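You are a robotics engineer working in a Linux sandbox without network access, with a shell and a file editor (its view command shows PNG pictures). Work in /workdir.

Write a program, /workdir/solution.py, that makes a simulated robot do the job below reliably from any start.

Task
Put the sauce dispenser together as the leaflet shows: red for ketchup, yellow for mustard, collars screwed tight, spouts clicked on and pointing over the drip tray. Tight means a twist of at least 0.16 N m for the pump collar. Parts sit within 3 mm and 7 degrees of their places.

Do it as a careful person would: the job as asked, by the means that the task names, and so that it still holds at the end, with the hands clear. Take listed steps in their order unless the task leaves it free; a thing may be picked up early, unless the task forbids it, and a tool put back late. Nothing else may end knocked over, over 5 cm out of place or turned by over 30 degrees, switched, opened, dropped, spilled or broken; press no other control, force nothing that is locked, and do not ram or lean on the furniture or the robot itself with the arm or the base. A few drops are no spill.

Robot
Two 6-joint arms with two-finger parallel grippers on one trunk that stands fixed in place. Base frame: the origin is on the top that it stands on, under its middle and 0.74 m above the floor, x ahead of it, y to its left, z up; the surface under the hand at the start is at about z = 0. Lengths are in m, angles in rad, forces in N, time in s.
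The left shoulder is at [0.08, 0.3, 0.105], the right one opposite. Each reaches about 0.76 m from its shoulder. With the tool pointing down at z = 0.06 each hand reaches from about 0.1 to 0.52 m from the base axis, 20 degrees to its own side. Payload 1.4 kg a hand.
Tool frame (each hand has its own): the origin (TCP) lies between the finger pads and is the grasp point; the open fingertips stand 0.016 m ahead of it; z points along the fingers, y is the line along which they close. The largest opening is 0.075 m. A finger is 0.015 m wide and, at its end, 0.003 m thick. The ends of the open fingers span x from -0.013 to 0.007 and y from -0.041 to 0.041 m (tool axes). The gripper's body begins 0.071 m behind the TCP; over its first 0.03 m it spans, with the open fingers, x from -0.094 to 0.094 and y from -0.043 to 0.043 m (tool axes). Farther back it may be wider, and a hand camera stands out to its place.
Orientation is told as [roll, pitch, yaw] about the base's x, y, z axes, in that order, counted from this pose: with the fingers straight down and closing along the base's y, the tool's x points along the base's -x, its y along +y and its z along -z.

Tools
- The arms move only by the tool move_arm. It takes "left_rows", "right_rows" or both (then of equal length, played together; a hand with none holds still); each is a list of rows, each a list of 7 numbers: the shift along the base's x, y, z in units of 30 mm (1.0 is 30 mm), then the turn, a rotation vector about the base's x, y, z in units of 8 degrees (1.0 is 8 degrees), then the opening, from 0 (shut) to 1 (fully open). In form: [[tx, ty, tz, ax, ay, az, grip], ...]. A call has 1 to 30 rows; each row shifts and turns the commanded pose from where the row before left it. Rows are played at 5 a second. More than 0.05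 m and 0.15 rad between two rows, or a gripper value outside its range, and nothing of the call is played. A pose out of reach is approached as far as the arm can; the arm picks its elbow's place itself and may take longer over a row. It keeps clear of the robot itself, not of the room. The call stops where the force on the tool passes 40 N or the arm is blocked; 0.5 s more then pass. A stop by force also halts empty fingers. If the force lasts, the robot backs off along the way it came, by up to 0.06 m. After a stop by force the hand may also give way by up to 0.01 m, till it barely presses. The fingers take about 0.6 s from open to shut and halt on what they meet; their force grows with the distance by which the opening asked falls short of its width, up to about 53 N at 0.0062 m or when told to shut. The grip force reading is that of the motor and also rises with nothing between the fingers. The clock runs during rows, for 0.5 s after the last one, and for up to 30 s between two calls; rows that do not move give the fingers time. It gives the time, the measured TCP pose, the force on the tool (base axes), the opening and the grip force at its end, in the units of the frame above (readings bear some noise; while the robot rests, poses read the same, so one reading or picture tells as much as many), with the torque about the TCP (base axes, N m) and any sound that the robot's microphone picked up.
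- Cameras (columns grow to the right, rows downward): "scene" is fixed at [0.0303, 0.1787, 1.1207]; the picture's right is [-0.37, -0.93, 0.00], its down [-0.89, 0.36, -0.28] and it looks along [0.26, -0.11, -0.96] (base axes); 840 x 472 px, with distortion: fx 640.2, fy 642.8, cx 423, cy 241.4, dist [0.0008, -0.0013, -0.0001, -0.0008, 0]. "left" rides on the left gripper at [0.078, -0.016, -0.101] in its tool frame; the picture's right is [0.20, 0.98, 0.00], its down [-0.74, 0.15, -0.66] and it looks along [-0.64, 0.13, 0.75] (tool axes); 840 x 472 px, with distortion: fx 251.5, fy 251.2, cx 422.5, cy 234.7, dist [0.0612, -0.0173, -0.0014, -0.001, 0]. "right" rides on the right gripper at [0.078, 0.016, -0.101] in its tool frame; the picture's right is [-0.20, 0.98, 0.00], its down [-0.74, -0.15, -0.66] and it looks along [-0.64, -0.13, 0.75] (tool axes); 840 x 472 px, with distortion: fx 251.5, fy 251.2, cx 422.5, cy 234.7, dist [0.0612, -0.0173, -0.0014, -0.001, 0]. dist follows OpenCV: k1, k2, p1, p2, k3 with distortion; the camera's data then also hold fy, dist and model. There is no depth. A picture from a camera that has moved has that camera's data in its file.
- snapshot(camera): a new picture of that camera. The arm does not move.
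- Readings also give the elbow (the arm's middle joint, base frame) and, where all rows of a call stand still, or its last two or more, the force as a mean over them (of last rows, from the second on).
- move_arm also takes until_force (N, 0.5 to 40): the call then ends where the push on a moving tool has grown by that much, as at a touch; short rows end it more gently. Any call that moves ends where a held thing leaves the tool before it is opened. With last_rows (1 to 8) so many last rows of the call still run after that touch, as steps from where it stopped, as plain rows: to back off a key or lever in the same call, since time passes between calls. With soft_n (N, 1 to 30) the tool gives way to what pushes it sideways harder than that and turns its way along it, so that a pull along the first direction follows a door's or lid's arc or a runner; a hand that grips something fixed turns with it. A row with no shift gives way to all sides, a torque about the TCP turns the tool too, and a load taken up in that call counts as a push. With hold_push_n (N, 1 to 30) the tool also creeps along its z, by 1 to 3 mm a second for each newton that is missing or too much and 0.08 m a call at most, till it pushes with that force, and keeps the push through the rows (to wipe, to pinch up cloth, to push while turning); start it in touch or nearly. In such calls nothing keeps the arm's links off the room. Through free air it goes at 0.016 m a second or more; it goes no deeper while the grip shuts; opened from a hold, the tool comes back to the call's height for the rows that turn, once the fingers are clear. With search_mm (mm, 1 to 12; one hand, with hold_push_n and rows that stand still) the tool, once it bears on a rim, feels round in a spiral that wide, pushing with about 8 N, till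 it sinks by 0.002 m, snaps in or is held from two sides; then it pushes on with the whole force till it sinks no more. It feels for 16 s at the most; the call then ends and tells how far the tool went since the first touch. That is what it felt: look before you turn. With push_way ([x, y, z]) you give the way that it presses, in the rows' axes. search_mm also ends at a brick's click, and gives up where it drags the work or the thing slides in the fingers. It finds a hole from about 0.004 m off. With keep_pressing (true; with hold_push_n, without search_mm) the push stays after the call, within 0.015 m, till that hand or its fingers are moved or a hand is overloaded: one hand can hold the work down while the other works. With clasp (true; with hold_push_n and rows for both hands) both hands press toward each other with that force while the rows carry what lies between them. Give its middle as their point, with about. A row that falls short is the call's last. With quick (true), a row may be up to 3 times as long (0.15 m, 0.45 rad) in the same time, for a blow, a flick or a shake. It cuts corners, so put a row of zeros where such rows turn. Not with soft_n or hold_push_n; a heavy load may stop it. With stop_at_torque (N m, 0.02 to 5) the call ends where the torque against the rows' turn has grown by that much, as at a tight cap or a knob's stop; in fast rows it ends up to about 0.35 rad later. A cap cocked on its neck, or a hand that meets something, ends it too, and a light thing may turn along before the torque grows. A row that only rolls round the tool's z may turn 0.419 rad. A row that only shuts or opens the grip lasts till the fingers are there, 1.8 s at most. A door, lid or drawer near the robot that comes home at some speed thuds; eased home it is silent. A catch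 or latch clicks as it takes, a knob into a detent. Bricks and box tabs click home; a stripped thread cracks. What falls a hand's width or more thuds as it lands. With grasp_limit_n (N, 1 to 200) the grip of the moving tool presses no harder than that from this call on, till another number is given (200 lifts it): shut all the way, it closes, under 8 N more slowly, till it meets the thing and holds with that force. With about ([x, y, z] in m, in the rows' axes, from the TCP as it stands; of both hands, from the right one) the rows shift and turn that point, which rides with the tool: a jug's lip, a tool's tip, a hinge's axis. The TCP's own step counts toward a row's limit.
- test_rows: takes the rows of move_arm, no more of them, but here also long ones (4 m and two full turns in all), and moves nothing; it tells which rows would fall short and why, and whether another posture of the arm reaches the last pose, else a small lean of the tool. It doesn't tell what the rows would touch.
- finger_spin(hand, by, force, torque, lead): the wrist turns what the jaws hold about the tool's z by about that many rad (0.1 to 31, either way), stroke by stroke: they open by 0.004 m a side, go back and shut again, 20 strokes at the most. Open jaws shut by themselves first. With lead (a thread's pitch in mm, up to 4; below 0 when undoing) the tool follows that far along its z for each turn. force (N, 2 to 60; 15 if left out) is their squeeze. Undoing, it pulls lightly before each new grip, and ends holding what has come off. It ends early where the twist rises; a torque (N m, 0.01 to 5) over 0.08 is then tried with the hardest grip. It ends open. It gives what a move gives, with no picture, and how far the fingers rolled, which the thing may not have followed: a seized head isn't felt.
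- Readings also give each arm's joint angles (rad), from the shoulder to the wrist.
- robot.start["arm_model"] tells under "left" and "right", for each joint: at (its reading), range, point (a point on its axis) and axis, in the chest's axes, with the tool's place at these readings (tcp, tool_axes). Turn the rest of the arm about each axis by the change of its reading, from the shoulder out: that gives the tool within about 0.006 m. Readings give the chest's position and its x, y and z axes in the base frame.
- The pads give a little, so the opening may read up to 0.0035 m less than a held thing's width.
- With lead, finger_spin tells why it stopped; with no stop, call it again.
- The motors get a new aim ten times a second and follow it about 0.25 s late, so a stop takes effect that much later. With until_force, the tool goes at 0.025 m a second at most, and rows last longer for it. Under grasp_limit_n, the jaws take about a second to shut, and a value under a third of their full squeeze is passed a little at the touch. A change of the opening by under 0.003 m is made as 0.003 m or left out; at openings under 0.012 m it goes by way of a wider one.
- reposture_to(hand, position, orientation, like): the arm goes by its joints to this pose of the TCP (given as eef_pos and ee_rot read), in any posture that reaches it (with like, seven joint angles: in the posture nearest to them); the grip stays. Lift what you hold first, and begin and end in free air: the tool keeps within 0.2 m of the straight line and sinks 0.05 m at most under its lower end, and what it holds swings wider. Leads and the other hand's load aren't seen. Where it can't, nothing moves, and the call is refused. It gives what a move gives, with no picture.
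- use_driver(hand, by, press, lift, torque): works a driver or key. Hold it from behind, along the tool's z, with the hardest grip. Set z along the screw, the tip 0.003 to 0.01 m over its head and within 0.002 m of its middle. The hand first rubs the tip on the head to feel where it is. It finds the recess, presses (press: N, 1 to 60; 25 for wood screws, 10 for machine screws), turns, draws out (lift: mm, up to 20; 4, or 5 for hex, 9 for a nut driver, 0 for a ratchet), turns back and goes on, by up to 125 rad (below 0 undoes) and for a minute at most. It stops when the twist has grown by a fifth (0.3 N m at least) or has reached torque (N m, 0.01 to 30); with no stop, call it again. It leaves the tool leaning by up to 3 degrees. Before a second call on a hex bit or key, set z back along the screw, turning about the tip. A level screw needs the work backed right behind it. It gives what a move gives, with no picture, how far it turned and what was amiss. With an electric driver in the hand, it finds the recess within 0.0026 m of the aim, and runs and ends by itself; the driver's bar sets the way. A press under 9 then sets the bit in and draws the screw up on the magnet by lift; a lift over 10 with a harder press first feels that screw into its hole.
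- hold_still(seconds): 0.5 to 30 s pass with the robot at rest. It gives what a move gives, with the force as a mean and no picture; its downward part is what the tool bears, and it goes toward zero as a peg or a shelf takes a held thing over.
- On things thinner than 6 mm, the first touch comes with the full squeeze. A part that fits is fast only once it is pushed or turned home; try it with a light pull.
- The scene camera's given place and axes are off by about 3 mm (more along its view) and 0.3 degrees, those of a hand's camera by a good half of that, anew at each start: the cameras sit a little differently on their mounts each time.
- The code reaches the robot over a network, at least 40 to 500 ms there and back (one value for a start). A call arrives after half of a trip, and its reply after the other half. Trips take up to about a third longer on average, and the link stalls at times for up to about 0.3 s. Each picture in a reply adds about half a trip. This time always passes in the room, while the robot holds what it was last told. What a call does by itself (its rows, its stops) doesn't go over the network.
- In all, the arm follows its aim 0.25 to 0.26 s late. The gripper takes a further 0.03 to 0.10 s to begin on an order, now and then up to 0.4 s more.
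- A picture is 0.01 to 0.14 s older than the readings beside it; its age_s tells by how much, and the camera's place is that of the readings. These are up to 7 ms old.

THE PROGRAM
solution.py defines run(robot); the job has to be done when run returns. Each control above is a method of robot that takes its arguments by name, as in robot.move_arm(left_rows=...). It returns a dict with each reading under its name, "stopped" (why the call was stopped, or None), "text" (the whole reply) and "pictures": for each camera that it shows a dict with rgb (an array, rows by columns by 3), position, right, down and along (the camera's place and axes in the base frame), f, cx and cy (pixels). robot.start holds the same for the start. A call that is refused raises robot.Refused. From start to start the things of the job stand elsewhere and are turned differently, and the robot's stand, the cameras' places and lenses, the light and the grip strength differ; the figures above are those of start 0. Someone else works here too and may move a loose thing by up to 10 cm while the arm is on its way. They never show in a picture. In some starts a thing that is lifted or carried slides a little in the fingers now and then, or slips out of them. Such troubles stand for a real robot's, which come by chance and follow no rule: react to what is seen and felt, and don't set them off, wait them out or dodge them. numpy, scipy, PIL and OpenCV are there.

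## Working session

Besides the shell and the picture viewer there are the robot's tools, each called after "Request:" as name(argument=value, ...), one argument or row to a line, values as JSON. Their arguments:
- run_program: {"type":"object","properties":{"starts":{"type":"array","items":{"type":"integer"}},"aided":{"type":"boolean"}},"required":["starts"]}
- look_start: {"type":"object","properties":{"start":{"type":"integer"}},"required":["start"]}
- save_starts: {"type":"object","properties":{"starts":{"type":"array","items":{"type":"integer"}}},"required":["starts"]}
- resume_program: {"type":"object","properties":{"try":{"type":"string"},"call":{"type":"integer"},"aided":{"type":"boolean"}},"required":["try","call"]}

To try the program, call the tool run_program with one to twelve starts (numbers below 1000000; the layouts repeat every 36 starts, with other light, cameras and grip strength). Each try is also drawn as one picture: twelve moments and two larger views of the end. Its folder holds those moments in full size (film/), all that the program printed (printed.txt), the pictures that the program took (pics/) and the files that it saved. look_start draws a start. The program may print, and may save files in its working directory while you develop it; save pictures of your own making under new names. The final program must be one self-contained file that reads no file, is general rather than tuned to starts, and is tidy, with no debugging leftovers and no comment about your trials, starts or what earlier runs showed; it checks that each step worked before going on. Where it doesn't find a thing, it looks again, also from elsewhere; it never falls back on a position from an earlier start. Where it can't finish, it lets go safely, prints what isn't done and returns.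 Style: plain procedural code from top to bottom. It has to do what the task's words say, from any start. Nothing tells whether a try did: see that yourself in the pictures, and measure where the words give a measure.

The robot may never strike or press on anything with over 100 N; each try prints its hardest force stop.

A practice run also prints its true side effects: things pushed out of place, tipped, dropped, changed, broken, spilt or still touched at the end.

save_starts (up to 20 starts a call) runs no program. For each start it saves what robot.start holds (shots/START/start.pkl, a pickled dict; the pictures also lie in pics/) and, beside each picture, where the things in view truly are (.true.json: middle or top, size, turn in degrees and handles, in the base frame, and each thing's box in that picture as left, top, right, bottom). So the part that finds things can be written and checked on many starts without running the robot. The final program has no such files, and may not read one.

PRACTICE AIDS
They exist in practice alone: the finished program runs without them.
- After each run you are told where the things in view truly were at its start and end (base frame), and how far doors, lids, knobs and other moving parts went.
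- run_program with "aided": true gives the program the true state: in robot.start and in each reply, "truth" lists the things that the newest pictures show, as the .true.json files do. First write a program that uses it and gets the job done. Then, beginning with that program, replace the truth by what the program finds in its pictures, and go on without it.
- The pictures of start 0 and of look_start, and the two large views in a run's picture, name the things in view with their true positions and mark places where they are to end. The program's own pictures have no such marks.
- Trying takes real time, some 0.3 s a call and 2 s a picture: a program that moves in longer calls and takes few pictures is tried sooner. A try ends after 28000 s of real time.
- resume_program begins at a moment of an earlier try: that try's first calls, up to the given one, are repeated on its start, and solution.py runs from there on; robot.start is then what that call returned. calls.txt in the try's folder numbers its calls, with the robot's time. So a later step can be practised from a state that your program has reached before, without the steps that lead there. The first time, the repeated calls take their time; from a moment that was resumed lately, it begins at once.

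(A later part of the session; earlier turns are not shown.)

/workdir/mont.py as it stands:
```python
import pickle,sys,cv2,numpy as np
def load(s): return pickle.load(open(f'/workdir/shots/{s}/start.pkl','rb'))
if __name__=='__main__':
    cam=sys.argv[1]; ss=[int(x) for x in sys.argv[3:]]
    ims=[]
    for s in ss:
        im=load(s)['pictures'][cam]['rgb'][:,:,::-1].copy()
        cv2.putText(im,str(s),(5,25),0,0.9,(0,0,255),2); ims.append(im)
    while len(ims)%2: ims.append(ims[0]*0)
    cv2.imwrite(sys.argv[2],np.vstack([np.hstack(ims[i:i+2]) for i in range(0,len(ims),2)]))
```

```bash
cd /workdir; mkdir -p src; cat > src/kin.py <<'E'
import numpy as np
from scipy.spatial.transform import Rotation as Rot
DOWN = np.diag([-1.0, 1.0, -1.0])
SIDE = {"left": 1.0, "right": -1.0}
UPPER, FORE, FORE_BEND, WRIST = 0.264, 0.2522, 0.2405, 0.0742
TCP_FROM_WRIST = np.array([0.0445, 0.0, 0.166])
SHOULDER_OUT, SHOULDER_Z = 0.02, 0.1053
Q_LOW = np.array([-2.58, -1.535, 0.035, -1.535, -1.535, -2.059])
Q_HIGH = np.array([2.58, 2.059, 3.054, 1.535, 1.535, 2.059])
def base_of(hand): return np.array([0.06, 0.3 * SIDE[hand], 0.0])
def rx(a): c,s=np.cos(a),np.sin(a); return np.array([[1,0,0],[0,c,-s],[0,s,c]])
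def ry(a): c,s=np.cos(a),np.sin(a); return np.array([[c,0,s],[0,1,0],[-s,0,c]])
def rz(a): c,s=np.cos(a),np.sin(a); return np.array([[c,-s,0],[s,c,0],[0,0,1]])
def joints_of(r, hand):
    a = r[hand + "_joint angles"]; s = SIDE[hand]
    return np.array([-s*a[0], a[1], a[3], a[4], s*(a[5]-np.pi/2), s*a[6]])
def fk(hand, q):
    H = rz(q[0]); up=np.array([0,0,1.0])
    sh = base_of(hand) + H @ [SHOULDER_OUT,0,SHOULDER_Z]
    el = sh + H @ ry(q[1]) @ up*UPPER
    wr = el + H @ ry(q[1]+q[2]-FORE_BEND) @ up*FORE
    A = H @ ry(q[1]+q[2]+q[3])
    w = wr + A @ up*WRIST
    R = A @ rx(-q[4]) @ rz(-q[5])
    return w + R @ TCP_FROM_WRIST, R
def ik(hand, p, R):
    w = p - R @ TCP_FROM_WRIST - base_of(hand)
    q0 = np.arctan2(w[1], w[0])
    L = rz(-q0) @ R
    pitch = np.arctan2(L[0,2], L[2,2]) % (2*np.pi)
    q4 = np.arcsin(np.clip(L[1,2],-1,1))
    q5 = -np.arctan2(L[1,0], L[1,1])
    x = np.hypot(w[0],w[1]) - SHOULDER_OUT - WRIST*np.sin(pitch)
    z = w[2] - SHOULDER_Z - WRIST*np.cos(pitch)
    c = (x*x+z*z-UPPER**2-FORE**2)/(2*UPPER*FORE)
    if abs(c)>1: return None
    b = np.arccos(c)
    q1 = np.arctan2(x,z) - np.arctan2(FORE*np.sin(b), UPPER+FORE*np.cos(b))
    q2 = b+FORE_BEND
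    return np.array([q0,q1,q2,pitch-q1-q2,q4,q5])
def pose_of(r, hand):
    return np.array(r[hand+"_eef_pos"]), Rot.from_euler("xyz", r[hand+"_ee_rot"]).as_matrix() @ DOWN
def tool(yaw, tilt): return rz(yaw) @ ry(-tilt) @ DOWN
def margin(q): return -1 if q is None else min((q-Q_LOW).min(), (Q_HIGH-q).min())
E
cat > t.py <<'E'
import sys; sys.path.insert(0,'src')
from kin import *
from mont import load
np.set_printoptions(precision=4,suppress=True,linewidth=160)
for s in (0,33):
  d=load(s)
  for h in SIDE:
    q=joints_of(d,h); p,R=fk(h,q); p2,R2=pose_of(d,h)
    print(q,p-p2,Rot.from_matrix(R@R2.T).as_rotvec(),ik(h,p2,R2)-q)
print('radial reach by tilt and z')
for tilt in (0,10,20,30,45,60,75,90):
  o=[]
  for z in (0.015,0.06,0.12,0.16,0.2,0.24):
    rs=[r for r in np.arange(0.03,0.9,0.005) if margin(ik('left',base_of('left')+[r,0,z],tool(0,np.radians(tilt))))>0.03]
    o.append(f'{min(rs):.2f}-{max(rs):.2f}' if rs else '   --    ')
  print(tilt,o)
import json
for s in range(36):
    t=json.load(open(f'shots/{s}/pics/000_scene.true.json'))['things'][0]
    a=np.radians(t['yaw']);u=np.array([np.cos(a),np.sin(a)]);v=np.array([-u[1],u[0]]);c=np.array(t['centre'][:2])
    print(s,[[round(float(np.linalg.norm(c+k*.057*u+.027*v-base_of(h)[:2])),2) for h in SIDE] for k in (-1,1)],end=' ' if s%3<2 else '\n')
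E
python3 t.py
```

```text
[-0.012   0.431   1.323   1.393  -0.0208  0.021 ] [-0.0007  0.0002  0.0006] [0.0003 0.0008 0.001 ] [-0.0004  0.002  -0.0006 -0.0022 -0.0003 -0.0006]
[ 0.01    0.443   1.292   1.408   0.0188 -0.016 ] [-0.001   0.0003  0.    ] [-0.0002  0.0017 -0.001 ] [-0.0009  0.0024 -0.0036 -0.0005  0.0002  0.0018]
[-0.206   0.431   1.297   1.408  -0.0208  0.197 ] [-0.0004 -0.0001  0.0002] [-0.0005 -0.0014 -0.002 ] [ 0.0007  0.0031 -0.0034  0.0017  0.0002  0.0014]
[ 0.009   0.443   1.29    1.414   0.0208 -0.016 ] [-0.0008  0.0001  0.0003] [-0.0003  0.0007 -0.002 ] [-0.0002  0.0024 -0.0023 -0.0008  0.0003  0.0022]
radial reach by tilt and z
0 ['0.03-0.46', '0.03-0.44', '0.07-0.38', '0.14-0.30', '   --    ', '   --    ']
10 ['0.03-0.51', '0.03-0.49', '0.06-0.45', '0.10-0.41', '0.18-0.33', '   --    ']
20 ['0.03-0.55', '0.03-0.53', '0.05-0.50', '0.08-0.48', '0.12-0.43', '0.19-0.36']
30 ['0.06-0.59', '0.04-0.58', '0.04-0.55', '0.06-0.53', '0.09-0.50', '0.13-0.46']
45 ['0.13-0.66', '0.11-0.65', '0.09-0.62', '0.09-0.60', '0.09-0.58', '0.09-0.55']
60 ['0.27-0.71', '0.18-0.70', '0.14-0.69', '0.12-0.67', '0.12-0.65', '0.12-0.63']
75 ['0.33-0.75', '0.31-0.75', '0.21-0.74', '0.19-0.73', '0.15-0.71', '0.15-0.69']
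90 ['0.51-0.77', '0.45-0.77', '0.33-0.77', '0.24-0.76', '0.22-0.75', '0.19-0.74']
0 [[0.38, 0.49], [0.33, 0.58]] 1 [[0.34, 0.29], [0.38, 0.34]] 2 [[0.26, 0.73], [0.24, 0.62]]
3 [[0.49, 0.56], [0.39, 0.56]] 4 [[0.39, 0.5], [0.46, 0.42]] 5 [[0.41, 0.5], [0.48, 0.43]]
6 [[0.37, 0.41], [0.32, 0.34]] 7 [[0.21, 0.65], [0.33, 0.71]] 8 [[0.4, 0.43], [0.32, 0.37]]
9 [[0.32, 0.43], [0.39, 0.52]] 10 [[0.41, 0.44], [0.34, 0.37]] 11 [[0.22, 0.52], [0.31, 0.43]]
12 [[0.4, 0.59], [0.36, 0.48]] 13 [[0.35, 0.5], [0.28, 0.58]] 14 [[0.39, 0.51], [0.46, 0.43]]
15 [[0.52, 0.24], [0.42, 0.32]] 16 [[0.4, 0.53], [0.47, 0.45]] 17 [[0.39, 0.51], [0.46, 0.43]]
18 [[0.35, 0.59], [0.41, 0.5]] 19 [[0.35, 0.56], [0.41, 0.47]] 20 [[0.35, 0.62], [0.39, 0.53]]
21 [[0.33, 0.51], [0.4, 0.42]] 22 [[0.48, 0.31], [0.4, 0.27]] 23 [[0.45, 0.36], [0.38, 0.3]]
24 [[0.32, 0.53], [0.34, 0.42]] 25 [[0.44, 0.61], [0.41, 0.49]] 26 [[0.24, 0.48], [0.31, 0.56]]
27 [[0.37, 0.56], [0.48, 0.62]] 28 [[0.53, 0.53], [0.48, 0.42]] 29 [[0.23, 0.4], [0.29, 0.46]]
30 [[0.33, 0.35], [0.43, 0.26]] 31 [[0.28, 0.49], [0.2, 0.45]] 32 [[0.25, 0.37], [0.29, 0.43]]
33 [[0.23, 0.45], [0.35, 0.41]] 34 [[0.29, 0.81], [0.23, 0.7]] 35 [[0.32, 0.58], [0.42, 0.55]]
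```

```bash
cd /workdir; cat > src/mot0.py <<'E'
import pickle,time
class S: pass
def init(robot):
    S.robot=robot; S.r=robot.start; S.log=[]; S.cmd={h:pose_of(S.r,h) for h in SIDE}; S.grip={h:1.0 for h in SIDE}; S.cams=[]
def note(r):
    std=('time','left_','right_','chest','left joints','right joints','truth')
    return ' | '.join(l for l in r['text'].split('\n') if not l.startswith(std))
def call(name,**kw):
    r=getattr(S.robot,name)(**kw); S.r=r
    if note(r) or r['stopped']: print('   NOTE',name,r['stopped'],note(r)[:600])
    return r
def rows_between(poses,start,grip):
    rows=[];p0,R0=start
    for p,R in poses:
        rows.append([float(x) for x in (*((p-p0)/.03),*(Rot.from_matrix(R@R0.T).as_rotvec()/np.radians(8)),grip)]);p0,R0=p,R
    return rows
def play(h,poses,**kw):
    rows=rows_between(poses,S.cmd[h],S.grip[h])
    for i in range(0,len(rows),30): r=call('move_arm',**{h+'_rows':rows[i:i+30]},**kw)
    S.cmd[h]=poses[-1]
    return r
def jgo(h,p,R,ds=.04,da=.13):
    p=np.array(p,float)
    q0=ik(h,*S.cmd[h]);q1=ik(h,p,R)
    assert margin(q1)>0,(p,q1)
    n=1
    while True:
        ps=[fk(h,q0+(q1-q0)*k/n) for k in range(n+1)]
        if all(np.linalg.norm(a[0]-b[0])<ds and Rot.from_matrix(a[1]@b[1].T).magnitude()<da for a,b in zip(ps,ps[1:])): break
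        n+=1
    return play(h,ps[1:]+ps[-1:])
def lgo(h,p,R=None,ds=.03,da=.1,**kw):
    p0,R0=S.cmd[h]; p=np.array(p,float); R=R0 if R is None else R
    v=Rot.from_matrix(R@R0.T).as_rotvec()
    n=int(max(1,np.ceil(np.linalg.norm(p-p0)/ds),np.ceil(np.linalg.norm(v)/da)))
    return play(h,[(p0+(p-p0)*k/n,Rot.from_rotvec(v*k/n).as_matrix()@R0) for k in range(1,n+1)],**kw)
def err(h):
    p,R=pose_of(S.r,h);pc,Rc=S.cmd[h]
    return np.round((p-pc)*1000,1),np.round(np.degrees(Rot.from_matrix(R@Rc.T).as_rotvec()),1)
def snap(c,tag=''):
    r=S.robot.snapshot(camera=c)
    S.log.append(dict(tag=tag,cam=c,pic=r['pictures'][c],truth=r.get('truth'),r={k:v for k,v in S.r.items() if k not in('pictures','truth','text')},cmd=dict(S.cmd)))
    return r
def save(): pickle.dump(S.log,open('log.pkl','wb'))
E
cat > exp.py <<'E'
def run(robot):
    init(robot); rng=np.random.default_rng(1)
    for h in SIDE:
        b=base_of(h); s=SIDE[h]
        jgo(h,b+[.3,0,.2],tool(0,.4)); print(err(h))
    for h in SIDE:
        b=base_of(h); s=SIDE[h]; n=0
        while n<16:
            az=-s*rng.uniform(-.2,1.1); r=rng.uniform(.15,.38); z=rng.uniform(.15,.24)
            R=tool(az,rng.uniform(0,.5))@rz(rng.uniform(-1.3,1.3)*(n%2))
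            p=b+rz(az)@[r,0,z]
            if margin(ik(h,p,R))<.05 or p[1]*s<.03: continue
            jgo(h,p,R); print(h,n,np.round(ik(h,p,R),2),err(h),S.r[h+'_force']); n+=1
            r=snap(h)
        jgo(h,b+[.2,0,.2],tool(0,.4))
    print(r['text'][:1500]); print(r.keys())
    save()
E
cat src/kin.py src/mot0.py exp.py > solution.py
```

```text
(no output)
```

Request:
run_program(
  starts=[4,40,21],
  aided=true,
)

```text
start 4: the program ran to its end; ended at 89 s after 68 calls; force stops 0; side effects: none; picture: runs/005_start4/film.png
truly, at the start (base frame, m): sauce dispenser middle [0.359, 0.026, 0.052], turned -93.0 degrees; drip tray middle [0.475, 0.422, 0.011], turned -91.0 degrees; pump barrel middle [0.441, 0.235, 0.049], turned -127.0 degrees; valve ball middle [0.373, -0.232, 0.01], turned -28.0 degrees; pump spring middle [0.549, 0.047, 0.02], turned -149.0 degrees; pump plunger middle [0.45, -0.137, 0.04], turned 153.0 degrees; pump barrel middle [0.299, -0.163, 0.049], turned 106.0 degrees; valve ball middle [0.566, -0.321, 0.01], turned 70.0 degrees; pump spring middle [0.554, -0.049, 0.02], turned 123.0 degrees; pump plunger middle [0.572, 0.335, 0.04], turned -34.0 degrees; pump collar middle [0.308, 0.418, 0.02], turned -39.0 degrees; pump spout middle [0.27, 0.228, 0.015], turned -89.0 degrees; pump collar middle [0.336, -0.305, 0.02], turned 110.0 degrees; pump spout middle [0.193, 0.017, 0.015], turned 180.0 degrees; ball rest middle [0.48, -0.26, 0.007], turned -90.0 degrees; leaflet middle [0.705, 0.012, 0.133], turned -90.0 degrees
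truly, at the end (base frame, m): sauce dispenser middle [0.359, 0.026, 0.052], turned -93.0 degrees; drip tray middle [0.475, 0.422, 0.011], turned -91.0 degrees; pump barrel middle [0.441, 0.235, 0.049], turned -127.0 degrees; valve ball middle [0.373, -0.232, 0.01], turned -28.0 degrees; pump spring middle [0.549, 0.047, 0.02], turned -149.0 degrees; pump plunger middle [0.45, -0.137, 0.04], turned 153.0 degrees; pump barrel middle [0.299, -0.163, 0.049], turned 106.0 degrees; valve ball middle [0.566, -0.321, 0.01], turned 70.0 degrees; pump spring middle [0.554, -0.049, 0.02], turned 123.0 degrees; pump plunger middle [0.572, 0.335, 0.04], turned -34.0 degrees; pump collar middle [0.308, 0.418, 0.02], turned -39.0 degrees; pump spout middle [0.27, 0.228, 0.015], turned -89.0 degrees; pump collar middle [0.336, -0.305, 0.02], turned 110.0 degrees; pump spout middle [0.193, 0.017, 0.015], turned 180.0 degrees; ball rest middle [0.48, -0.26, 0.007], turned -90.0 degrees
7] (array([-9.2, -4.7, -5.5]), array([-1.5,  1.7,  0.4])) [-2.7, -1.3, -3.0]
left 12 [ 0.12  0.27  1.34  1.34 -0.   -0.  ] (array([-4.2,  1.7, -0.8]), array([ 1.2,  0.1, -1.2])) [-4.3, -1.0, -2.9]
left 13 [-0.79 -0.17  1.57  1.43  0.04 -0.67] (array([ 4.3, -8.4,  1.2]), array([-2.1,  0.1,  1. ])) [1.8, -2.1, 2.8]
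left 14 [-0.24 -0.27  1.92  0.99 -0.   -0.  ] (array([-0.2,  1.3, -0.5]), array([ 1.5,  1.2, -0.5])) [1.5, -1.2, 2.8]
left 15 [-0.29 -0.57  2.05  1.29  0.06 -0.37] (array([ 7. , -5.4,  4.3]), array([-1.9, -1.7,  0.9])) [1.6, 1.0, 2.7]
right 0 [-0.03 -0.24  1.78  1.27  0.    0.  ] (array([7.2, 0.7, 3. ]), array([ 0.6, -1.5, -0.3])) [2.3, 0.8, 1.8]
right 1 [ 0.39 -0.33  1.91  1.41 -0.02  0.38] (array([6.9, 6.1, 0.5]), array([ 1.3, -0.8, -1.1])) [2.0, 0.4, 1.6]
right 2 [ 0.21 -0.06  1.43  1.38 -0.   -0.  ] (array([-7.3,  0.2, -4.4]), array([-0.7,  1. ,  1.2])) [-2.9, -0.5, -3.0]
right 3 [ 0.79 -0.01  1.39  1.41  0.   -0.  ] (array([ 0.2, -0.3, -0.6]), array([ 0.7, -0.6,  0.1])) [-2.5, -0.9, -3.6]
right 4 [-0.1   0.08  1.55  1.44  0.    0.  ] (array([ 5.5, -1.1,  5.3]), array([-0.7, -2.7,  0.6])) [0.6, -0.6, 2.2]
right 5 [ 0.99 -0.26  1.67  1.47 -0.04  0.74] (array([3. , 7.1, 1.5]), array([ 1.6,  0.2, -1. ])) [2.6, 2.4, 2.1]
right 6 [ 1.05 -0.31  1.89  1.14 -0.   -0.  ] (array([ 2.9, -4.3,  0.6]), array([-1.7, -0.3,  0.6])) [1.9, 1.7, 3.3]
right 7 [ 0.58 -0.26  1.8   1.48  0.02 -0.72] (array([ 0.6, -1.7, -4.1]), array([-0.2, -1.1,  1. ])) [-2.1, -1.4, -3.1]
right 8 [ 0.31  0.3   1.14  1.35 -0.   -0.  ] (array([-9.6, -1.5, -0.4]), array([-0.1,  1.3, -0.6])) [-3.5, -0.2, -4.0]
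right 9 [ 0.84 -0.11  1.58  1.48 -0.01  0.25] (array([4.6, 6.4, 0.2]), array([ 1.5, -0.1, -0.9])) [2.7, 2.2, 1.5]
right 10 [ 0.45 -0.67  2.01  1.32 -0.   -0.  ] (array([-1.5, -3.3,  3.2]), array([-1. ,  0.3,  0.8])) [1.0, 1.1, 2.3]
right 11 [ 0.99 -0.41  2.04  1.06 -0.09  1.06] (array([-4. , -2.2,  3.5]), array([ 0.7,  1.1, -1. ])) [0.4, -0.7, 1.2]
right 12 [ 0.19  0.2   1.42  1.09 -0.   -0.  ] (array([-2.2, -3.2, -0.2]), array([-1.1, -1. ,  0.7])) [-4.8, -1.2, -3.1]
right 13 [ 1.02 -0.17  1.8   1.14 -0.06  1.07] (array([3.7, 7.2, 1.1]), array([ 1.7,  0.5, -1. ])) [1.6, 1.6, 2.6]
right 14 [ 0.53 -0.16  1.57  1.43  0.   -0.  ] (array([ 3. , -0.9, -5.9]), array([-1.1, -0.3,  1.3])) [-2.0, 0.2, -2.4]
right 15 [ 0.86 -0.14  1.77  1.12 -0.04  0.55] (array([-4.4, -0.5,  5.9]), array([ 1.1,  0.6, -0.8])) [0.7, -0.6, 2.2]
taken
dict_keys(['stopped', 'text', 'taken', 'truth', 'pictures'])

start 40: the program ran to its end; ended at 90 s after 68 calls; force stops 0; side effects: none; picture: runs/005_start40/film.png
truly, at the start (base frame, m): sauce dispenser middle [0.359, 0.026, 0.052], turned -93.0 degrees; drip tray middle [0.475, 0.422, 0.011], turned -91.0 degrees; pump barrel middle [0.441, 0.235, 0.049], turned -127.0 degrees; valve ball middle [0.373, -0.232, 0.01], turned -28.0 degrees; pump spring middle [0.549, 0.047, 0.02], turned -149.0 degrees; pump plunger middle [0.45, -0.137, 0.04], turned 153.0 degrees; pump barrel middle [0.299, -0.163, 0.049], turned 106.0 degrees; valve ball middle [0.566, -0.321, 0.01], turned 70.0 degrees; pump spring middle [0.554, -0.049, 0.02], turned 123.0 degrees; pump plunger middle [0.572, 0.335, 0.04], turned -34.0 degrees; pump collar middle [0.308, 0.418, 0.02], turned -39.0 degrees; pump spout middle [0.27, 0.228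, 0.015], turned -89.0 degrees; pump collar middle [0.336, -0.305, 0.02], turned 110.0 degrees; pump spout middle [0.193, 0.017, 0.015], turned 180.0 degrees; ball rest middle [0.48, -0.26, 0.007], turned -90.0 degrees; leaflet middle [0.705, 0.012, 0.133], turned -90.0 degrees
truly, at the end (base frame, m): sauce dispenser middle [0.359, 0.026, 0.052], turned -93.0 degrees; drip tray middle [0.475, 0.422, 0.011], turned -91.0 degrees; pump barrel middle [0.441, 0.235, 0.049], turned -127.0 degrees; valve ball middle [0.373, -0.232, 0.01], turned -28.0 degrees; pump spring middle [0.549, 0.047, 0.02], turned -149.0 degrees; pump plunger middle [0.45, -0.137, 0.04], turned 153.0 degrees; pump barrel middle [0.299, -0.163, 0.049], turned 106.0 degrees; valve ball middle [0.566, -0.321, 0.01], turned 70.0 degrees; pump spring middle [0.554, -0.049, 0.02], turned 123.0 degrees; pump plunger middle [0.572, 0.335, 0.04], turned -34.0 degrees; pump collar middle [0.308, 0.418, 0.02], turned -39.0 degrees; pump spout middle [0.27, 0.228, 0.015], turned -89.0 degrees; pump collar middle [0.336, -0.305, 0.02], turned 110.0 degrees; pump spout middle [0.193, 0.017, 0.015], turned 180.0 degrees; ball rest middle [0.48, -0.26, 0.007], turned -90.0 degrees
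ay([-10.2,  -5.3,  -7.2]), array([-1.6,  1.9,  0.5])) [-2.3, -0.8, -2.7]
left 12 [ 0.12  0.27  1.34  1.34 -0.   -0.  ] (array([-3.3,  1.1, -0.2]), array([ 1.2, -0.2, -1.3])) [-5.0, -1.6, -2.7]
left 13 [-0.79 -0.17  1.57  1.43  0.04 -0.67] (array([ 4.2, -8.4,  1. ]), array([-2. ,  0.1,  0.9])) [1.6, -1.5, 1.4]
left 14 [-0.24 -0.27  1.92  0.99 -0.   -0.  ] (array([-1. ,  2.3, -0.2]), array([ 1.5,  0.8, -0.8])) [3.1, -1.1, 3.7]
left 15 [-0.29 -0.57  2.05  1.29  0.06 -0.37] (array([ 7.2, -3.8,  4.9]), array([-1.7, -1.7,  0.9])) [1.6, 0.0, 2.3]
right 0 [-0.03 -0.24  1.78  1.27  0.    0.  ] (array([7.7, 4.1, 2.7]), array([ 0.6, -1.4,  0.3])) [3.1, 0.2, 1.6]
right 1 [ 0.39 -0.33  1.91  1.41 -0.02  0.38] (array([8.1, 5.5, 1. ]), array([ 1.3, -0.7, -1.2])) [1.9, 0.5, 2.6]
right 2 [ 0.21 -0.06  1.43  1.38 -0.   -0.  ] (array([-6.1, -0.8, -2.2]), array([-0.7,  0.6,  1.5])) [-2.9, -1.3, -2.7]
right 3 [ 0.79 -0.01  1.39  1.41  0.   -0.  ] (array([-0.2, -1.4, -0.8]), array([ 0.6, -0.5,  0.2])) [-1.5, -2.4, -4.2]
right 4 [-0.1   0.08  1.55  1.44  0.    0.  ] (array([ 6.4, -2. ,  6.8]), array([-0.7, -3.1,  0.7])) [0.3, 0.0, 2.6]
right 5 [ 0.99 -0.26  1.67  1.47 -0.04  0.74] (array([3. , 7.9, 1. ]), array([ 1.7,  0.3, -0.8])) [2.0, 2.1, 2.8]
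right 6 [ 1.05 -0.31  1.89  1.14 -0.   -0.  ] (array([ 2.4, -4. , -0.1]), array([-2. , -0.3,  0.5])) [2.2, 2.9, 3.3]
right 7 [ 0.58 -0.26  1.8   1.48  0.02 -0.72] (array([ 0.9, -2.4, -4. ]), array([-0.3, -1. ,  1.2])) [-2.7, -1.6, -2.8]
right 8 [ 0.31  0.3   1.14  1.35 -0.   -0.  ] (array([-10.6,  -2.2,  -1.7]), array([-0.1,  1.4, -0.8])) [-4.2, -1.2, -3.7]
right 9 [ 0.84 -0.11  1.58  1.48 -0.01  0.25] (array([ 4.6,  7.6, -1. ]), array([ 1.6,  0. , -1. ])) [2.1, 2.3, 2.2]
right 10 [ 0.45 -0.67  2.01  1.32 -0.   -0.  ] (array([-2.4, -1.9,  0.2]), array([-1.1,  0.7,  1.1])) [0.4, 1.9, 3.1]
right 11 [ 0.99 -0.41  2.04  1.06 -0.09  1.06] (array([-3.7, -1.9,  4.1]), array([ 0.7,  1. , -0.8])) [1.6, 0.8, 1.6]
right 12 [ 0.19  0.2   1.42  1.09 -0.   -0.  ] (array([-0.9, -2.4,  0.1]), array([-1. , -1.1,  0.8])) [-4.6, -0.5, -3.8]
right 13 [ 1.02 -0.17  1.8   1.14 -0.06  1.07] (array([3.5, 8.2, 0.5]), array([ 1.7,  0.5, -1. ])) [1.4, 2.6, 2.2]
right 14 [ 0.53 -0.16  1.57  1.43  0.   -0.  ] (array([ 3.1,  0.1, -7.9]), array([-1.2, -0.2,  1.3])) [-1.0, 0.8, -2.2]
right 15 [ 0.86 -0.14  1.77  1.12 -0.04  0.55] (array([-4.2, -2. ,  5.3]), array([ 1. ,  0.9, -0.9])) [0.2, -0.1, 1.4]
taken
dict_keys(['stopped', 'text', 'taken', 'truth', 'pictures'])

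start 21: the program ran to its end; ended at 93 s after 68 calls; force stops 0; side effects: none; picture: runs/005_start21/film.png
truly, at the start (base frame, m): sauce dispenser middle [0.317, 0.068, 0.052], turned -91.0 degrees; drip tray middle [0.469, 0.403, 0.011], turned 102.0 degrees; pump barrel middle [0.15, 0.023, 0.049], turned -12.0 degrees; valve ball middle [0.448, -0.044, 0.01], turned 118.0 degrees; pump spring middle [0.192, 0.181, 0.02], turned 172.0 degrees; pump plunger middle [0.323, -0.182, 0.04], turned -66.0 degrees; pump barrel middle [0.408, -0.111, 0.049], turned -60.0 degrees; valve ball middle [0.515, -0.234, 0.01], turned -29.0 degrees; pump spring middle [0.439, 0.239, 0.02], turned 16.0 degrees; pump plunger middle [0.444, 0.13, 0.04], turned -131.0 degrees; pump collar middle [0.138, 0.42, 0.02], turned -161.0 degrees; pump spout middle [0.25, 0.293, 0.015], turned 177.0 degrees; pump collar middle [0.217, -0.119, 0.02], turned 94.0 degrees; pump spout middle [0.462, -0.323, 0.015], turned 95.0 degrees; ball rest middle [0.43, -0.21, 0.007], turned -90.0 degrees; leaflet middle [0.658, 0.093, 0.133], turned -92.0 degrees
truly, at the end (base frame, m): sauce dispenser middle [0.317, 0.068, 0.052], turned -91.0 degrees; drip tray middle [0.469, 0.403, 0.011], turned 102.0 degrees; pump barrel middle [0.15, 0.023, 0.049], turned -12.0 degrees; valve ball middle [0.448, -0.044, 0.01], turned 118.0 degrees; pump spring middle [0.192, 0.181, 0.02], turned 172.0 degrees; pump plunger middle [0.323, -0.182, 0.04], turned -66.0 degrees; pump barrel middle [0.408, -0.111, 0.049], turned -60.0 degrees; valve ball middle [0.515, -0.234, 0.01], turned -29.0 degrees; pump spring middle [0.439, 0.239, 0.02], turned 16.0 degrees; pump plunger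 middle [0.444, 0.13, 0.04], turned -131.0 degrees; pump collar middle [0.138, 0.42, 0.02], turned -161.0 degrees; pump spout middle [0.25, 0.293, 0.015], turned 177.0 degrees; pump collar middle [0.217, -0.119, 0.02], turned 94.0 degrees; pump spout middle [0.462, -0.323, 0.015], turned 95.0 degrees; ball rest middle [0.43, -0.21, 0.007], turned -90.0 degrees
([-10.3,  -5.5,  -7.1]), array([-1.5,  2. ,  0.6])) [-3.0, -1.3, -3.2]
left 12 [ 0.12  0.27  1.34  1.34 -0.   -0.  ] (array([-5.7,  0.6, -1.4]), array([ 1.1,  0.6, -1.4])) [-4.2, -0.9, -3.8]
left 13 [-0.79 -0.17  1.57  1.43  0.04 -0.67] (array([ 5.4, -7.7,  2.1]), array([-2. , -0.2,  1.2])) [1.7, -1.3, 2.3]
left 14 [-0.24 -0.27  1.92  0.99 -0.   -0.  ] (array([-2.3,  2.2, -1.2]), array([ 1.6,  1.4, -0.9])) [1.6, -1.3, 1.1]
left 15 [-0.29 -0.57  2.05  1.29  0.06 -0.37] (array([ 7.5, -4.9,  5.1]), array([-1.9, -1.7,  1.3])) [1.5, 0.0, 1.3]
right 0 [-0.03 -0.24  1.78  1.27  0.    0.  ] (array([7.2, 2.8, 2.9]), array([ 0.8, -1.3,  0.2])) [3.1, 0.6, 2.8]
right 1 [ 0.39 -0.33  1.91  1.41 -0.02  0.38] (array([6.7, 5.6, 0.4]), array([ 1.4, -0.5, -1.1])) [1.9, -0.3, 1.6]
right 2 [ 0.21 -0.06  1.43  1.38 -0.   -0.  ] (array([-5.3,  0.2, -1.6]), array([-0.1,  0.3,  1.2])) [-3.1, -0.4, -3.4]
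right 3 [ 0.79 -0.01  1.39  1.41  0.   -0.  ] (array([-0. , -1.1, -1.3]), array([ 0.9, -0.4, -0.7])) [-2.1, -1.8, -3.0]
right 4 [-0.1   0.08  1.55  1.44  0.    0.  ] (array([ 5.8, -0.2,  6.9]), array([-0.4, -2.9,  1. ])) [-0.8, 0.5, 0.6]
right 5 [ 0.99 -0.26  1.67  1.47 -0.04  0.74] (array([2.5, 7.6, 0.2]), array([ 1.4,  0.5, -0.8])) [2.5, 1.5, 2.1]
right 6 [ 1.05 -0.31  1.89  1.14 -0.   -0.  ] (array([ 4.2, -3.6, -1.6]), array([-2. , -0.3,  0.5])) [1.3, 1.6, 2.2]
right 7 [ 0.58 -0.26  1.8   1.48  0.02 -0.72] (array([ 0. , -2.4, -4.2]), array([-0.4, -1.4,  1.3])) [-2.2, -0.3, -3.7]
right 8 [ 0.31  0.3   1.14  1.35 -0.   -0.  ] (array([-8. , -0.3, -1. ]), array([-0. ,  0.9, -0.7])) [-4.1, -1.0, -3.1]
right 9 [ 0.84 -0.11  1.58  1.48 -0.01  0.25] (array([ 5.3,  6.8, -2.1]), array([ 1. , -0. , -1.3])) [2.9, 2.4, 1.3]
right 10 [ 0.45 -0.67  2.01  1.32 -0.   -0.  ] (array([-2.9, -2. ,  1. ]), array([-1.2,  0.5,  1.2])) [0.9, 0.9, 2.1]
right 11 [ 0.99 -0.41  2.04  1.06 -0.09  1.06] (array([-3.6, -2. ,  3.2]), array([ 0.8,  1.3, -0.7])) [0.7, -0.5, 0.9]
right 12 [ 0.19  0.2   1.42  1.09 -0.   -0.  ] (array([-1.1, -2.6,  0.2]), array([-1.1, -1.4,  1.1])) [-4.9, 0.1, -1.3]
right 13 [ 1.02 -0.17  1.8   1.14 -0.06  1.07] (array([ 2.4,  7.6, -0.8]), array([ 1.5,  0.7, -0.9])) [2.6, 2.2, 2.4]
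right 14 [ 0.53 -0.16  1.57  1.43  0.   -0.  ] (array([ 3.4,  0.8, -7.4]), array([-1.3, -0.4,  1.3])) [-0.1, 0.9, -1.3]
right 15 [ 0.86 -0.14  1.77  1.12 -0.04  0.55] (array([-3.4, -1.6,  6.2]), array([ 1. ,  0.5, -0.9])) [0.9, -1.0, 2.7]
taken
dict_keys(['stopped', 'text', 'taken', 'truth', 'pictures'])
```

```bash
cd /workdir; ls runs; head -c 3500 runs/*start40/printed.txt
```

```text
003_start4
004_start4
005_start21
005_start4
005_start40
(array([-2.5, -5.2,  0.5]), array([-1.3,  0.9,  0.1]))
(array([-1.5,  4.2,  0.4]), array([ 1. ,  1.1, -0.3]))
left 0 [-0.47  0.11  1.59  0.97  0.    0.  ] (array([-6.4,  0.8,  5. ]), array([-0.8,  1.1,  0.3])) [-0.4, 1.0, 0.2]
left 1 [-0.22  0.1   1.5   1.27 -0.04  1.1 ] (array([ 0.2,  1.7, -6. ]), array([ 1.3, -0.3, -1. ])) [-1.8, 0.5, -2.4]
left 2 [-0.78 -0.17  1.77  1.15  0.   -0.  ] (array([-2.4, -0.8, -0.5]), array([0.1, 2. , 0.8])) [2.8, -1.3, 2.5]
left 3 [-1.04 -0.54  2.02  1.19  0.13 -0.96] (array([ 1., -7.,  4.]), array([-2.4,  0.5,  0.6])) [0.8, -0.8, 2.0]
left 4 [-0.74  0.12  1.49  1.45 -0.   -0.  ] (array([ 1.6,  2.6, -2. ]), array([ 0.3, -1.4, -1.3])) [-2.3, 1.4, -2.3]
left 5 [-0.55 -0.49  1.86  1.38  0.03 -0.22] (array([-5.8, -2.5,  2.6]), array([-0.8,  1.3,  0.1])) [0.3, -1.8, 2.4]
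left 6 [-0.99 -0.41  1.84  1.48  0.    0.  ] (array([ 4. , -1.3, -0.6]), array([-0.7, -1.2, -0.4])) [0.5, 1.7, -1.9]
left 7 [-0.58 -0.01  1.7   1.06 -0.04  0.7 ] (array([-8.7,  8.7, -6. ]), array([ 2.2,  0.9, -0.7])) [-3.1, 1.5, -2.3]
left 8 [ 0.09  0.12  1.3   1.28 -0.   -0.  ] (array([-0.6, -0.1,  0.9]), array([-0.2, -1.2,  1. ])) [-4.0, -0.4, -4.2]
left 9 [-0.43 -0.58  1.91  1.46  0.1  -0.61] (array([ 4.8, -4.9,  4.3]), array([-2.2, -1.2,  0.9])) [2.1, 0.3, 3.5]
left 10 [-0.17 -0.41  1.82  1.33  0.    0.  ] (array([-9.5,  3.8, -5.9]), array([ 1.8,  2.1, -1.1])) [-2.5, -1.4, -2.8]
left 11 [ 0.02 -0.08  1.51  1.3   0.06 -0.87] (array([-10.2,  -5.3,  -7.2]), array([-1.6,  1.9,  0.5])) [-2.3, -0.8, -2.7]
left 12 [ 0.12  0.27  1.34  1.34 -0.   -0.  ] (array([-3.3,  1.1, -0.2]), array([ 1.2, -0.2, -1.3])) [-5.0, -1.6, -2.7]
left 13 [-0.79 -0.17  1.57  1.43  0.04 -0.67] (array([ 4.2, -8.4,  1. ]), array([-2. ,  0.1,  0.9])) [1.6, -1.5, 1.4]
left 14 [-0.24 -0.27  1.92  0.99 -0.   -0.  ] (array([-1. ,  2.3, -0.2]), array([ 1.5,  0.8, -0.8])) [3.1, -1.1, 3.7]
left 15 [-0.29 -0.57  2.05  1.29  0.06 -0.37] (array([ 7.2, -3.8,  4.9]), array([-1.7, -1.7,  0.9])) [1.6, 0.0, 2.3]
right 0 [-0.03 -0.24  1.78  1.27  0.    0.  ] (array([7.7, 4.1, 2.7]), array([ 0.6, -1.4,  0.3])) [3.1, 0.2, 1.6]
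right 1 [ 0.39 -0.33  1.91  1.41 -0.02  0.38] (array([8.1, 5.5, 1. ]), array([ 1.3, -0.7, -1.2])) [1.9, 0.5, 2.6]
right 2 [ 0.21 -0.06  1.43  1.38 -0.   -0.  ] (array([-6.1, -0.8, -2.2]), array([-0.7,  0.6,  1.5])) [-2.9, -1.3, -2.7]
right 3 [ 0.79 -0.01  1.39  1.41  0.   -0.  ] (array([-0.2, -1.4, -0.8]), array([ 0.6, -0.5,  0.2])) [-1.5, -2.4, -4.2]
right 4 [-0.1   0.08  1.55  1.44  0.    0.  ] (array([ 6.4, -2. ,  6.8]), array([-0.7, -3.1,  0.7])) [0.3, 0.0, 2.6]
right 5 [ 0.99 -0.26  1.67  1.47 -0.04  0.74] (array([3. , 7.9, 1. ]), array([ 1.7,  0.3, -0.8])) [2.0, 2.1, 2.8]
right 6 [ 1.05 -0.31  1.89  1.14 -0.   -0.  ] (array([ 2.4, -4. , -0.1]), array([-2. , -0.3,  0.5])) [2.2, 2.9, 3.3]
right 7 [ 0.58 -0.26  1.8   1.48  0.02 -0.72] (array([ 0.9, -2.4, -4. ]), array([-0.3, -1. ,  1.2])) [-2.7, -1.6, -2.8]
right 8 [ 0.31  0.3   1.14  1.35 -0.   -0.  ] (array([-10.6,  -2.2,  -1.7]), array([-0.1,  1.4, -0.8])) [-4.2, -1.2, -3.7]
right 9 [ 0.84 -0.11  1.58  1.48 -0.01  0.25] (array([ 4.6,  7.6, -1. ]), array([ 1.6,  0. , -1. ])) [2.1, 2.3, 2.2]
right 10 [ 0.45 -0.67  2.01  1.32 -0.   -0.  ] (array([-2.4, -1.9,  0.2]), array([-1.1,  0.7,  1.1])) [0.4, 1.9, 3.1]
right 11 [ 0.99 -0.41  2.04  1.06 -0.09  1.06] (array([-3.7, -1.9,  4.1]), array([ 0.7,  1. , -0.8])) [1.6, 0.8, 1.6]
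right 12 [ 0.19  0.2   1.42  1.09 -0.   -0.  ] (array([-0.9, -2.4,  0.1]), array([-1. , -1.1, 
```

```bash
cd /workdir; cat > lg.py <<'E'
import pickle,sys,cv2,numpy as np
def L(run): return pickle.load(open(f'/workdir/runs/{run}/log.pkl','rb'))
def sheet(ims,path,cols=2,scale=1,labels=None):
    ims=[cv2.resize(np.ascontiguousarray(i),None,fx=scale,fy=scale,interpolation=cv2.INTER_AREA if scale<1 else cv2.INTER_CUBIC) for i in ims]
    H=max(i.shape[0] for i in ims);W=max(i.shape[1] for i in ims)
    ims=[np.pad(i,((0,H-i.shape[0]),(0,W-i.shape[1]),(0,0))) for i in ims]
    for k,i in enumerate(ims): cv2.putText(i,str(labels[k] if labels else k),(3,16),0,.55,(255,0,255),1)
    while len(ims)%cols: ims.append(ims[0]*0)
    cv2.imwrite(path,np.vstack([np.hstack(ims[i:i+cols]) for i in range(0,len(ims),cols)])[:,:,::-1])
if __name__=='__main__':
    l=L(sys.argv[1]); ks=[int(x) for x in sys.argv[4:]] or range(len(l))
    sheet([l[k]['pic']['rgb'] for k in ks],'/workdir/v/a.png',int(sys.argv[2]),float(sys.argv[3]),[f"{k} {l[k]['tag']}" for k in ks])
E
python3 lg.py 005_start4 2 1 2 3 4 6 19 21; python3 -c "
from lg import *
l=L('005_start4'); print(str(l[2]['truth'])[:900])"
```

```text
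[{'name': 'sauce dispenser', 'centre': [0.359, 0.026, 0.052], 'size': [0.23, 0.163, 0.104], 'yaw': -93.0, 'tilt': 0, 'foot_top_z': [0.0, 0.104]}, {'name': 'drip tray', 'centre': [0.475, 0.422, 0.011], 'size': [0.188, 0.048, 0.022], 'yaw': -91.0, 'tilt': 0, 'foot_top_z': [0.0, 0.022]}, {'name': 'pump barrel', 'centre': [0.441, 0.235, 0.049], 'size': [0.046, 0.046, 0.097], 'yaw': -127.0, 'tilt': 0, 'foot_top_z': [0.0, 0.097]}, {'name': 'valve ball', 'centre': [0.373, -0.232, 0.01], 'size': [0.019, 0.019, 0.019], 'yaw': -28.0, 'tilt': 0, 'foot_top_z': [0.0, 0.019]}, {'name': 'pump spring', 'centre': [0.549, 0.047, 0.02], 'size': [0.026, 0.026, 0.04], 'yaw': -149.0, 'tilt': 0, 'foot_top_z': [0.0, 0.04]}, {'name': 'pump plunger', 'centre': [0.45, -0.137, 0.04], 'size': [0.026, 0.026, 0.08], 'yaw': 153.0, 'tilt': 0, 'foot_top_z': [0.0, 0.08]}, {'name': 'pump barrel', 'centre': [0.299, -0.163, 
```

View /workdir/v/a.png

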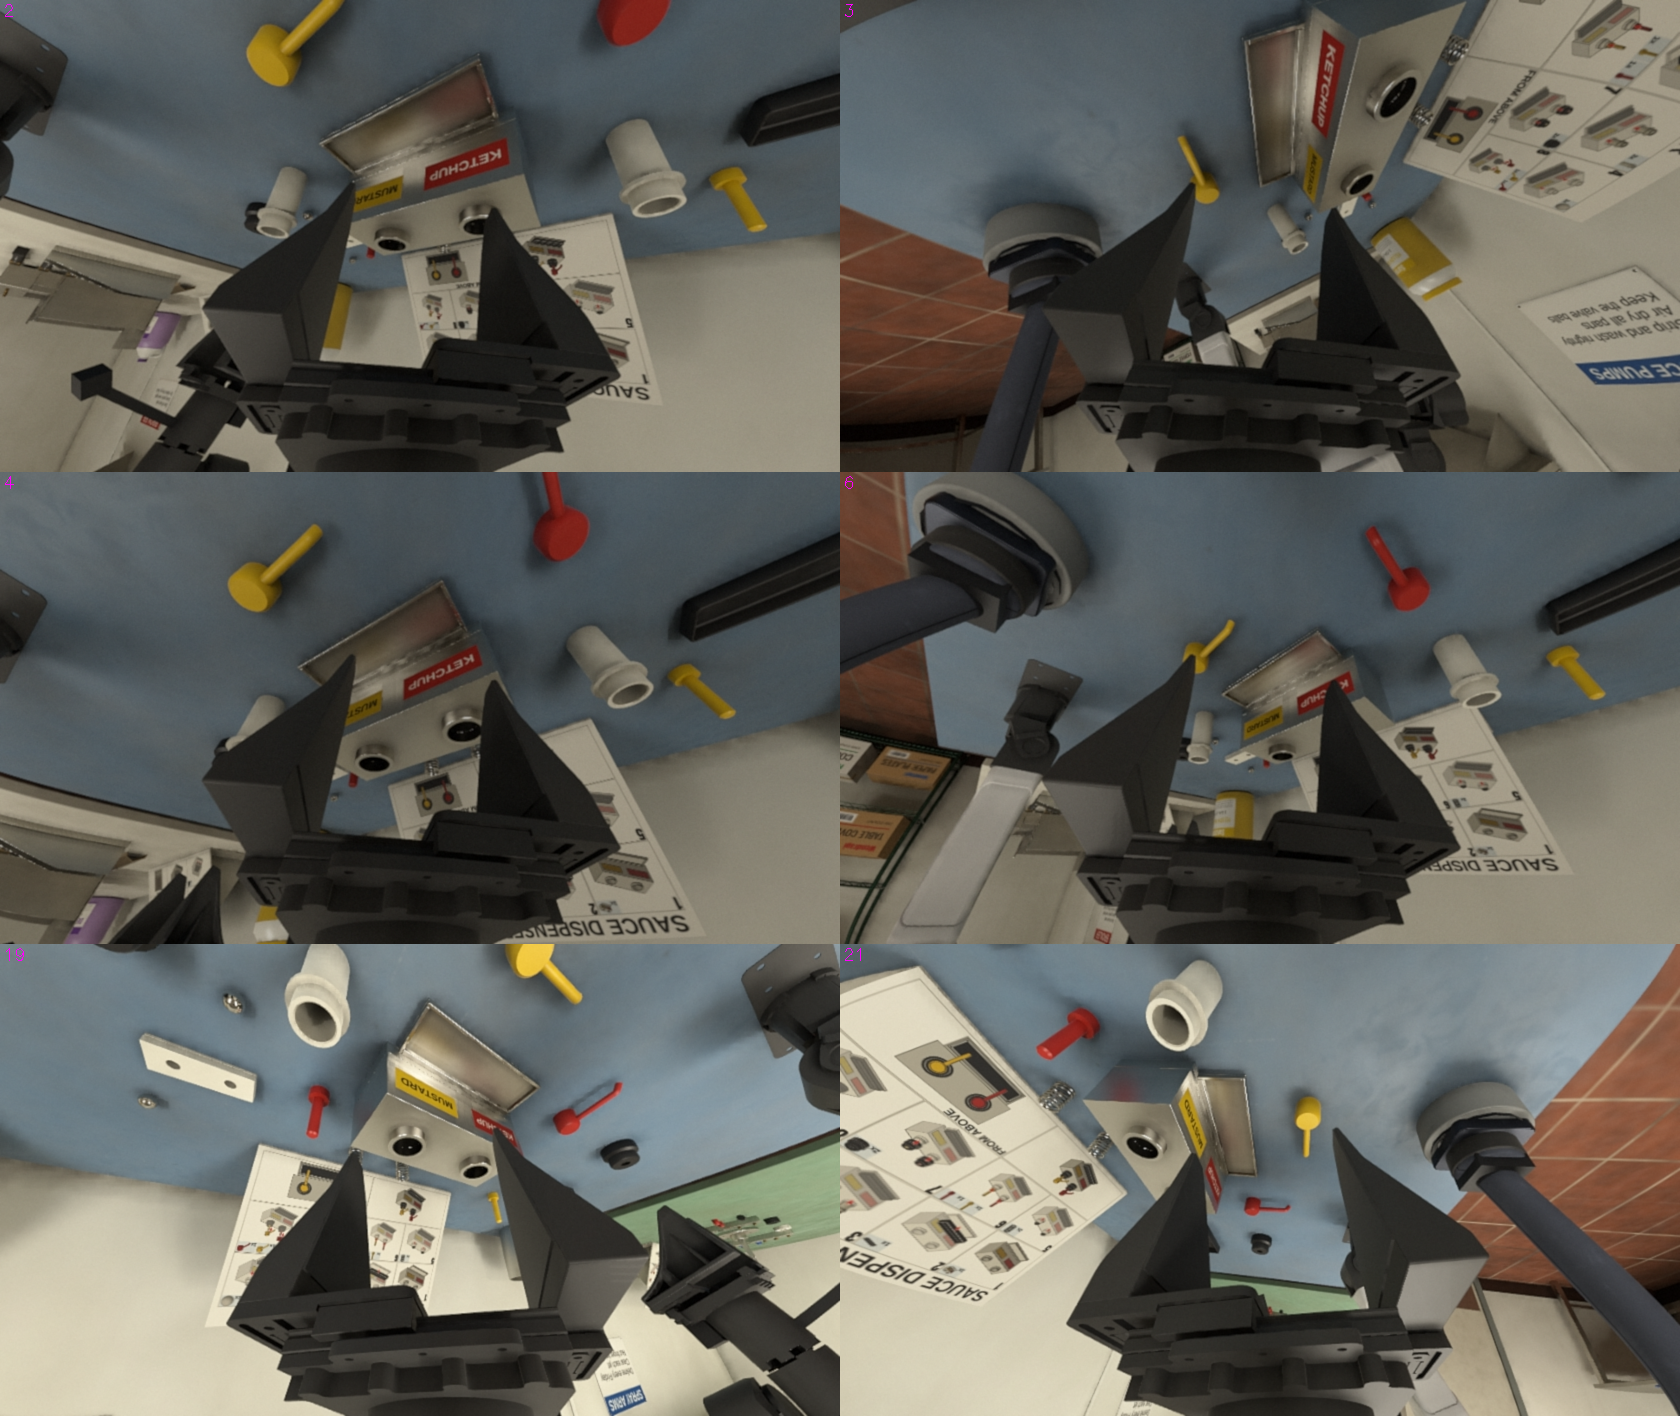

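```bash
cd /workdir; ls runs/005_start4/pics | head -20 | tr '\n' ' '; python3 -c "
from lg import *
from mont import load
l=L('005_start4')
def c(im,x,y,w=130): 
    p=np.pad(im,((w,w),(w,w),(0,0))); return p[y+w//2:y+w//2+w,x+w//2:x+w//2+w][::-1,::-1]
g=lambda k:l[k]['pic']['rgb']
s0=load(0)['pictures']
sheet([c(g(2),645,168),c(g(2),740,198),c(g(4),608,195),c(g(4),275,95),c(g(6),370,175,80),c(g(19),320,55),c(s0['right']['rgb'],498,97),c(s0['left']['rgb'],722,122,160),c(s0['left']['rgb'],225,80,170),c(g(21),220,150,70),c(g(4),465,250,70),c(s0['left']['rgb'],470,200,170)],'v/b.png',4,1)
ims=[c(g(2),645,168),c(g(2),740,198,90),c(g(4),608,195),c(g(4),275,95),c(g(6),370,175,80),c(g(19),320,55),c(s0['right']['rgb'],498,97),c(s0['left']['rgb'],722,122,160),c(s0['left']['rgb'],225,80,170),c(g(21),220,150,70),c(g(4),465,250,70),c(s0['left']['rgb'],470,200,170)]
sheet([cv2.resize(np.ascontiguousarray(i),(400,400),interpolation=cv2.INTER_CUBIC) for i in ims],'v/b.png',4,1)
"
```

```text
000_left.json 000_left.png 000_right.json 000_right.png 000_scene.json 000_scene.png 004_left.json 004_left.png 007_left.json 007_left.png 009_left.json 009_left.png 012_left.json 012_left.png 014_left.json 014_left.png 016_left.json 016_left.png 019_left.json 019_left.png 
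```

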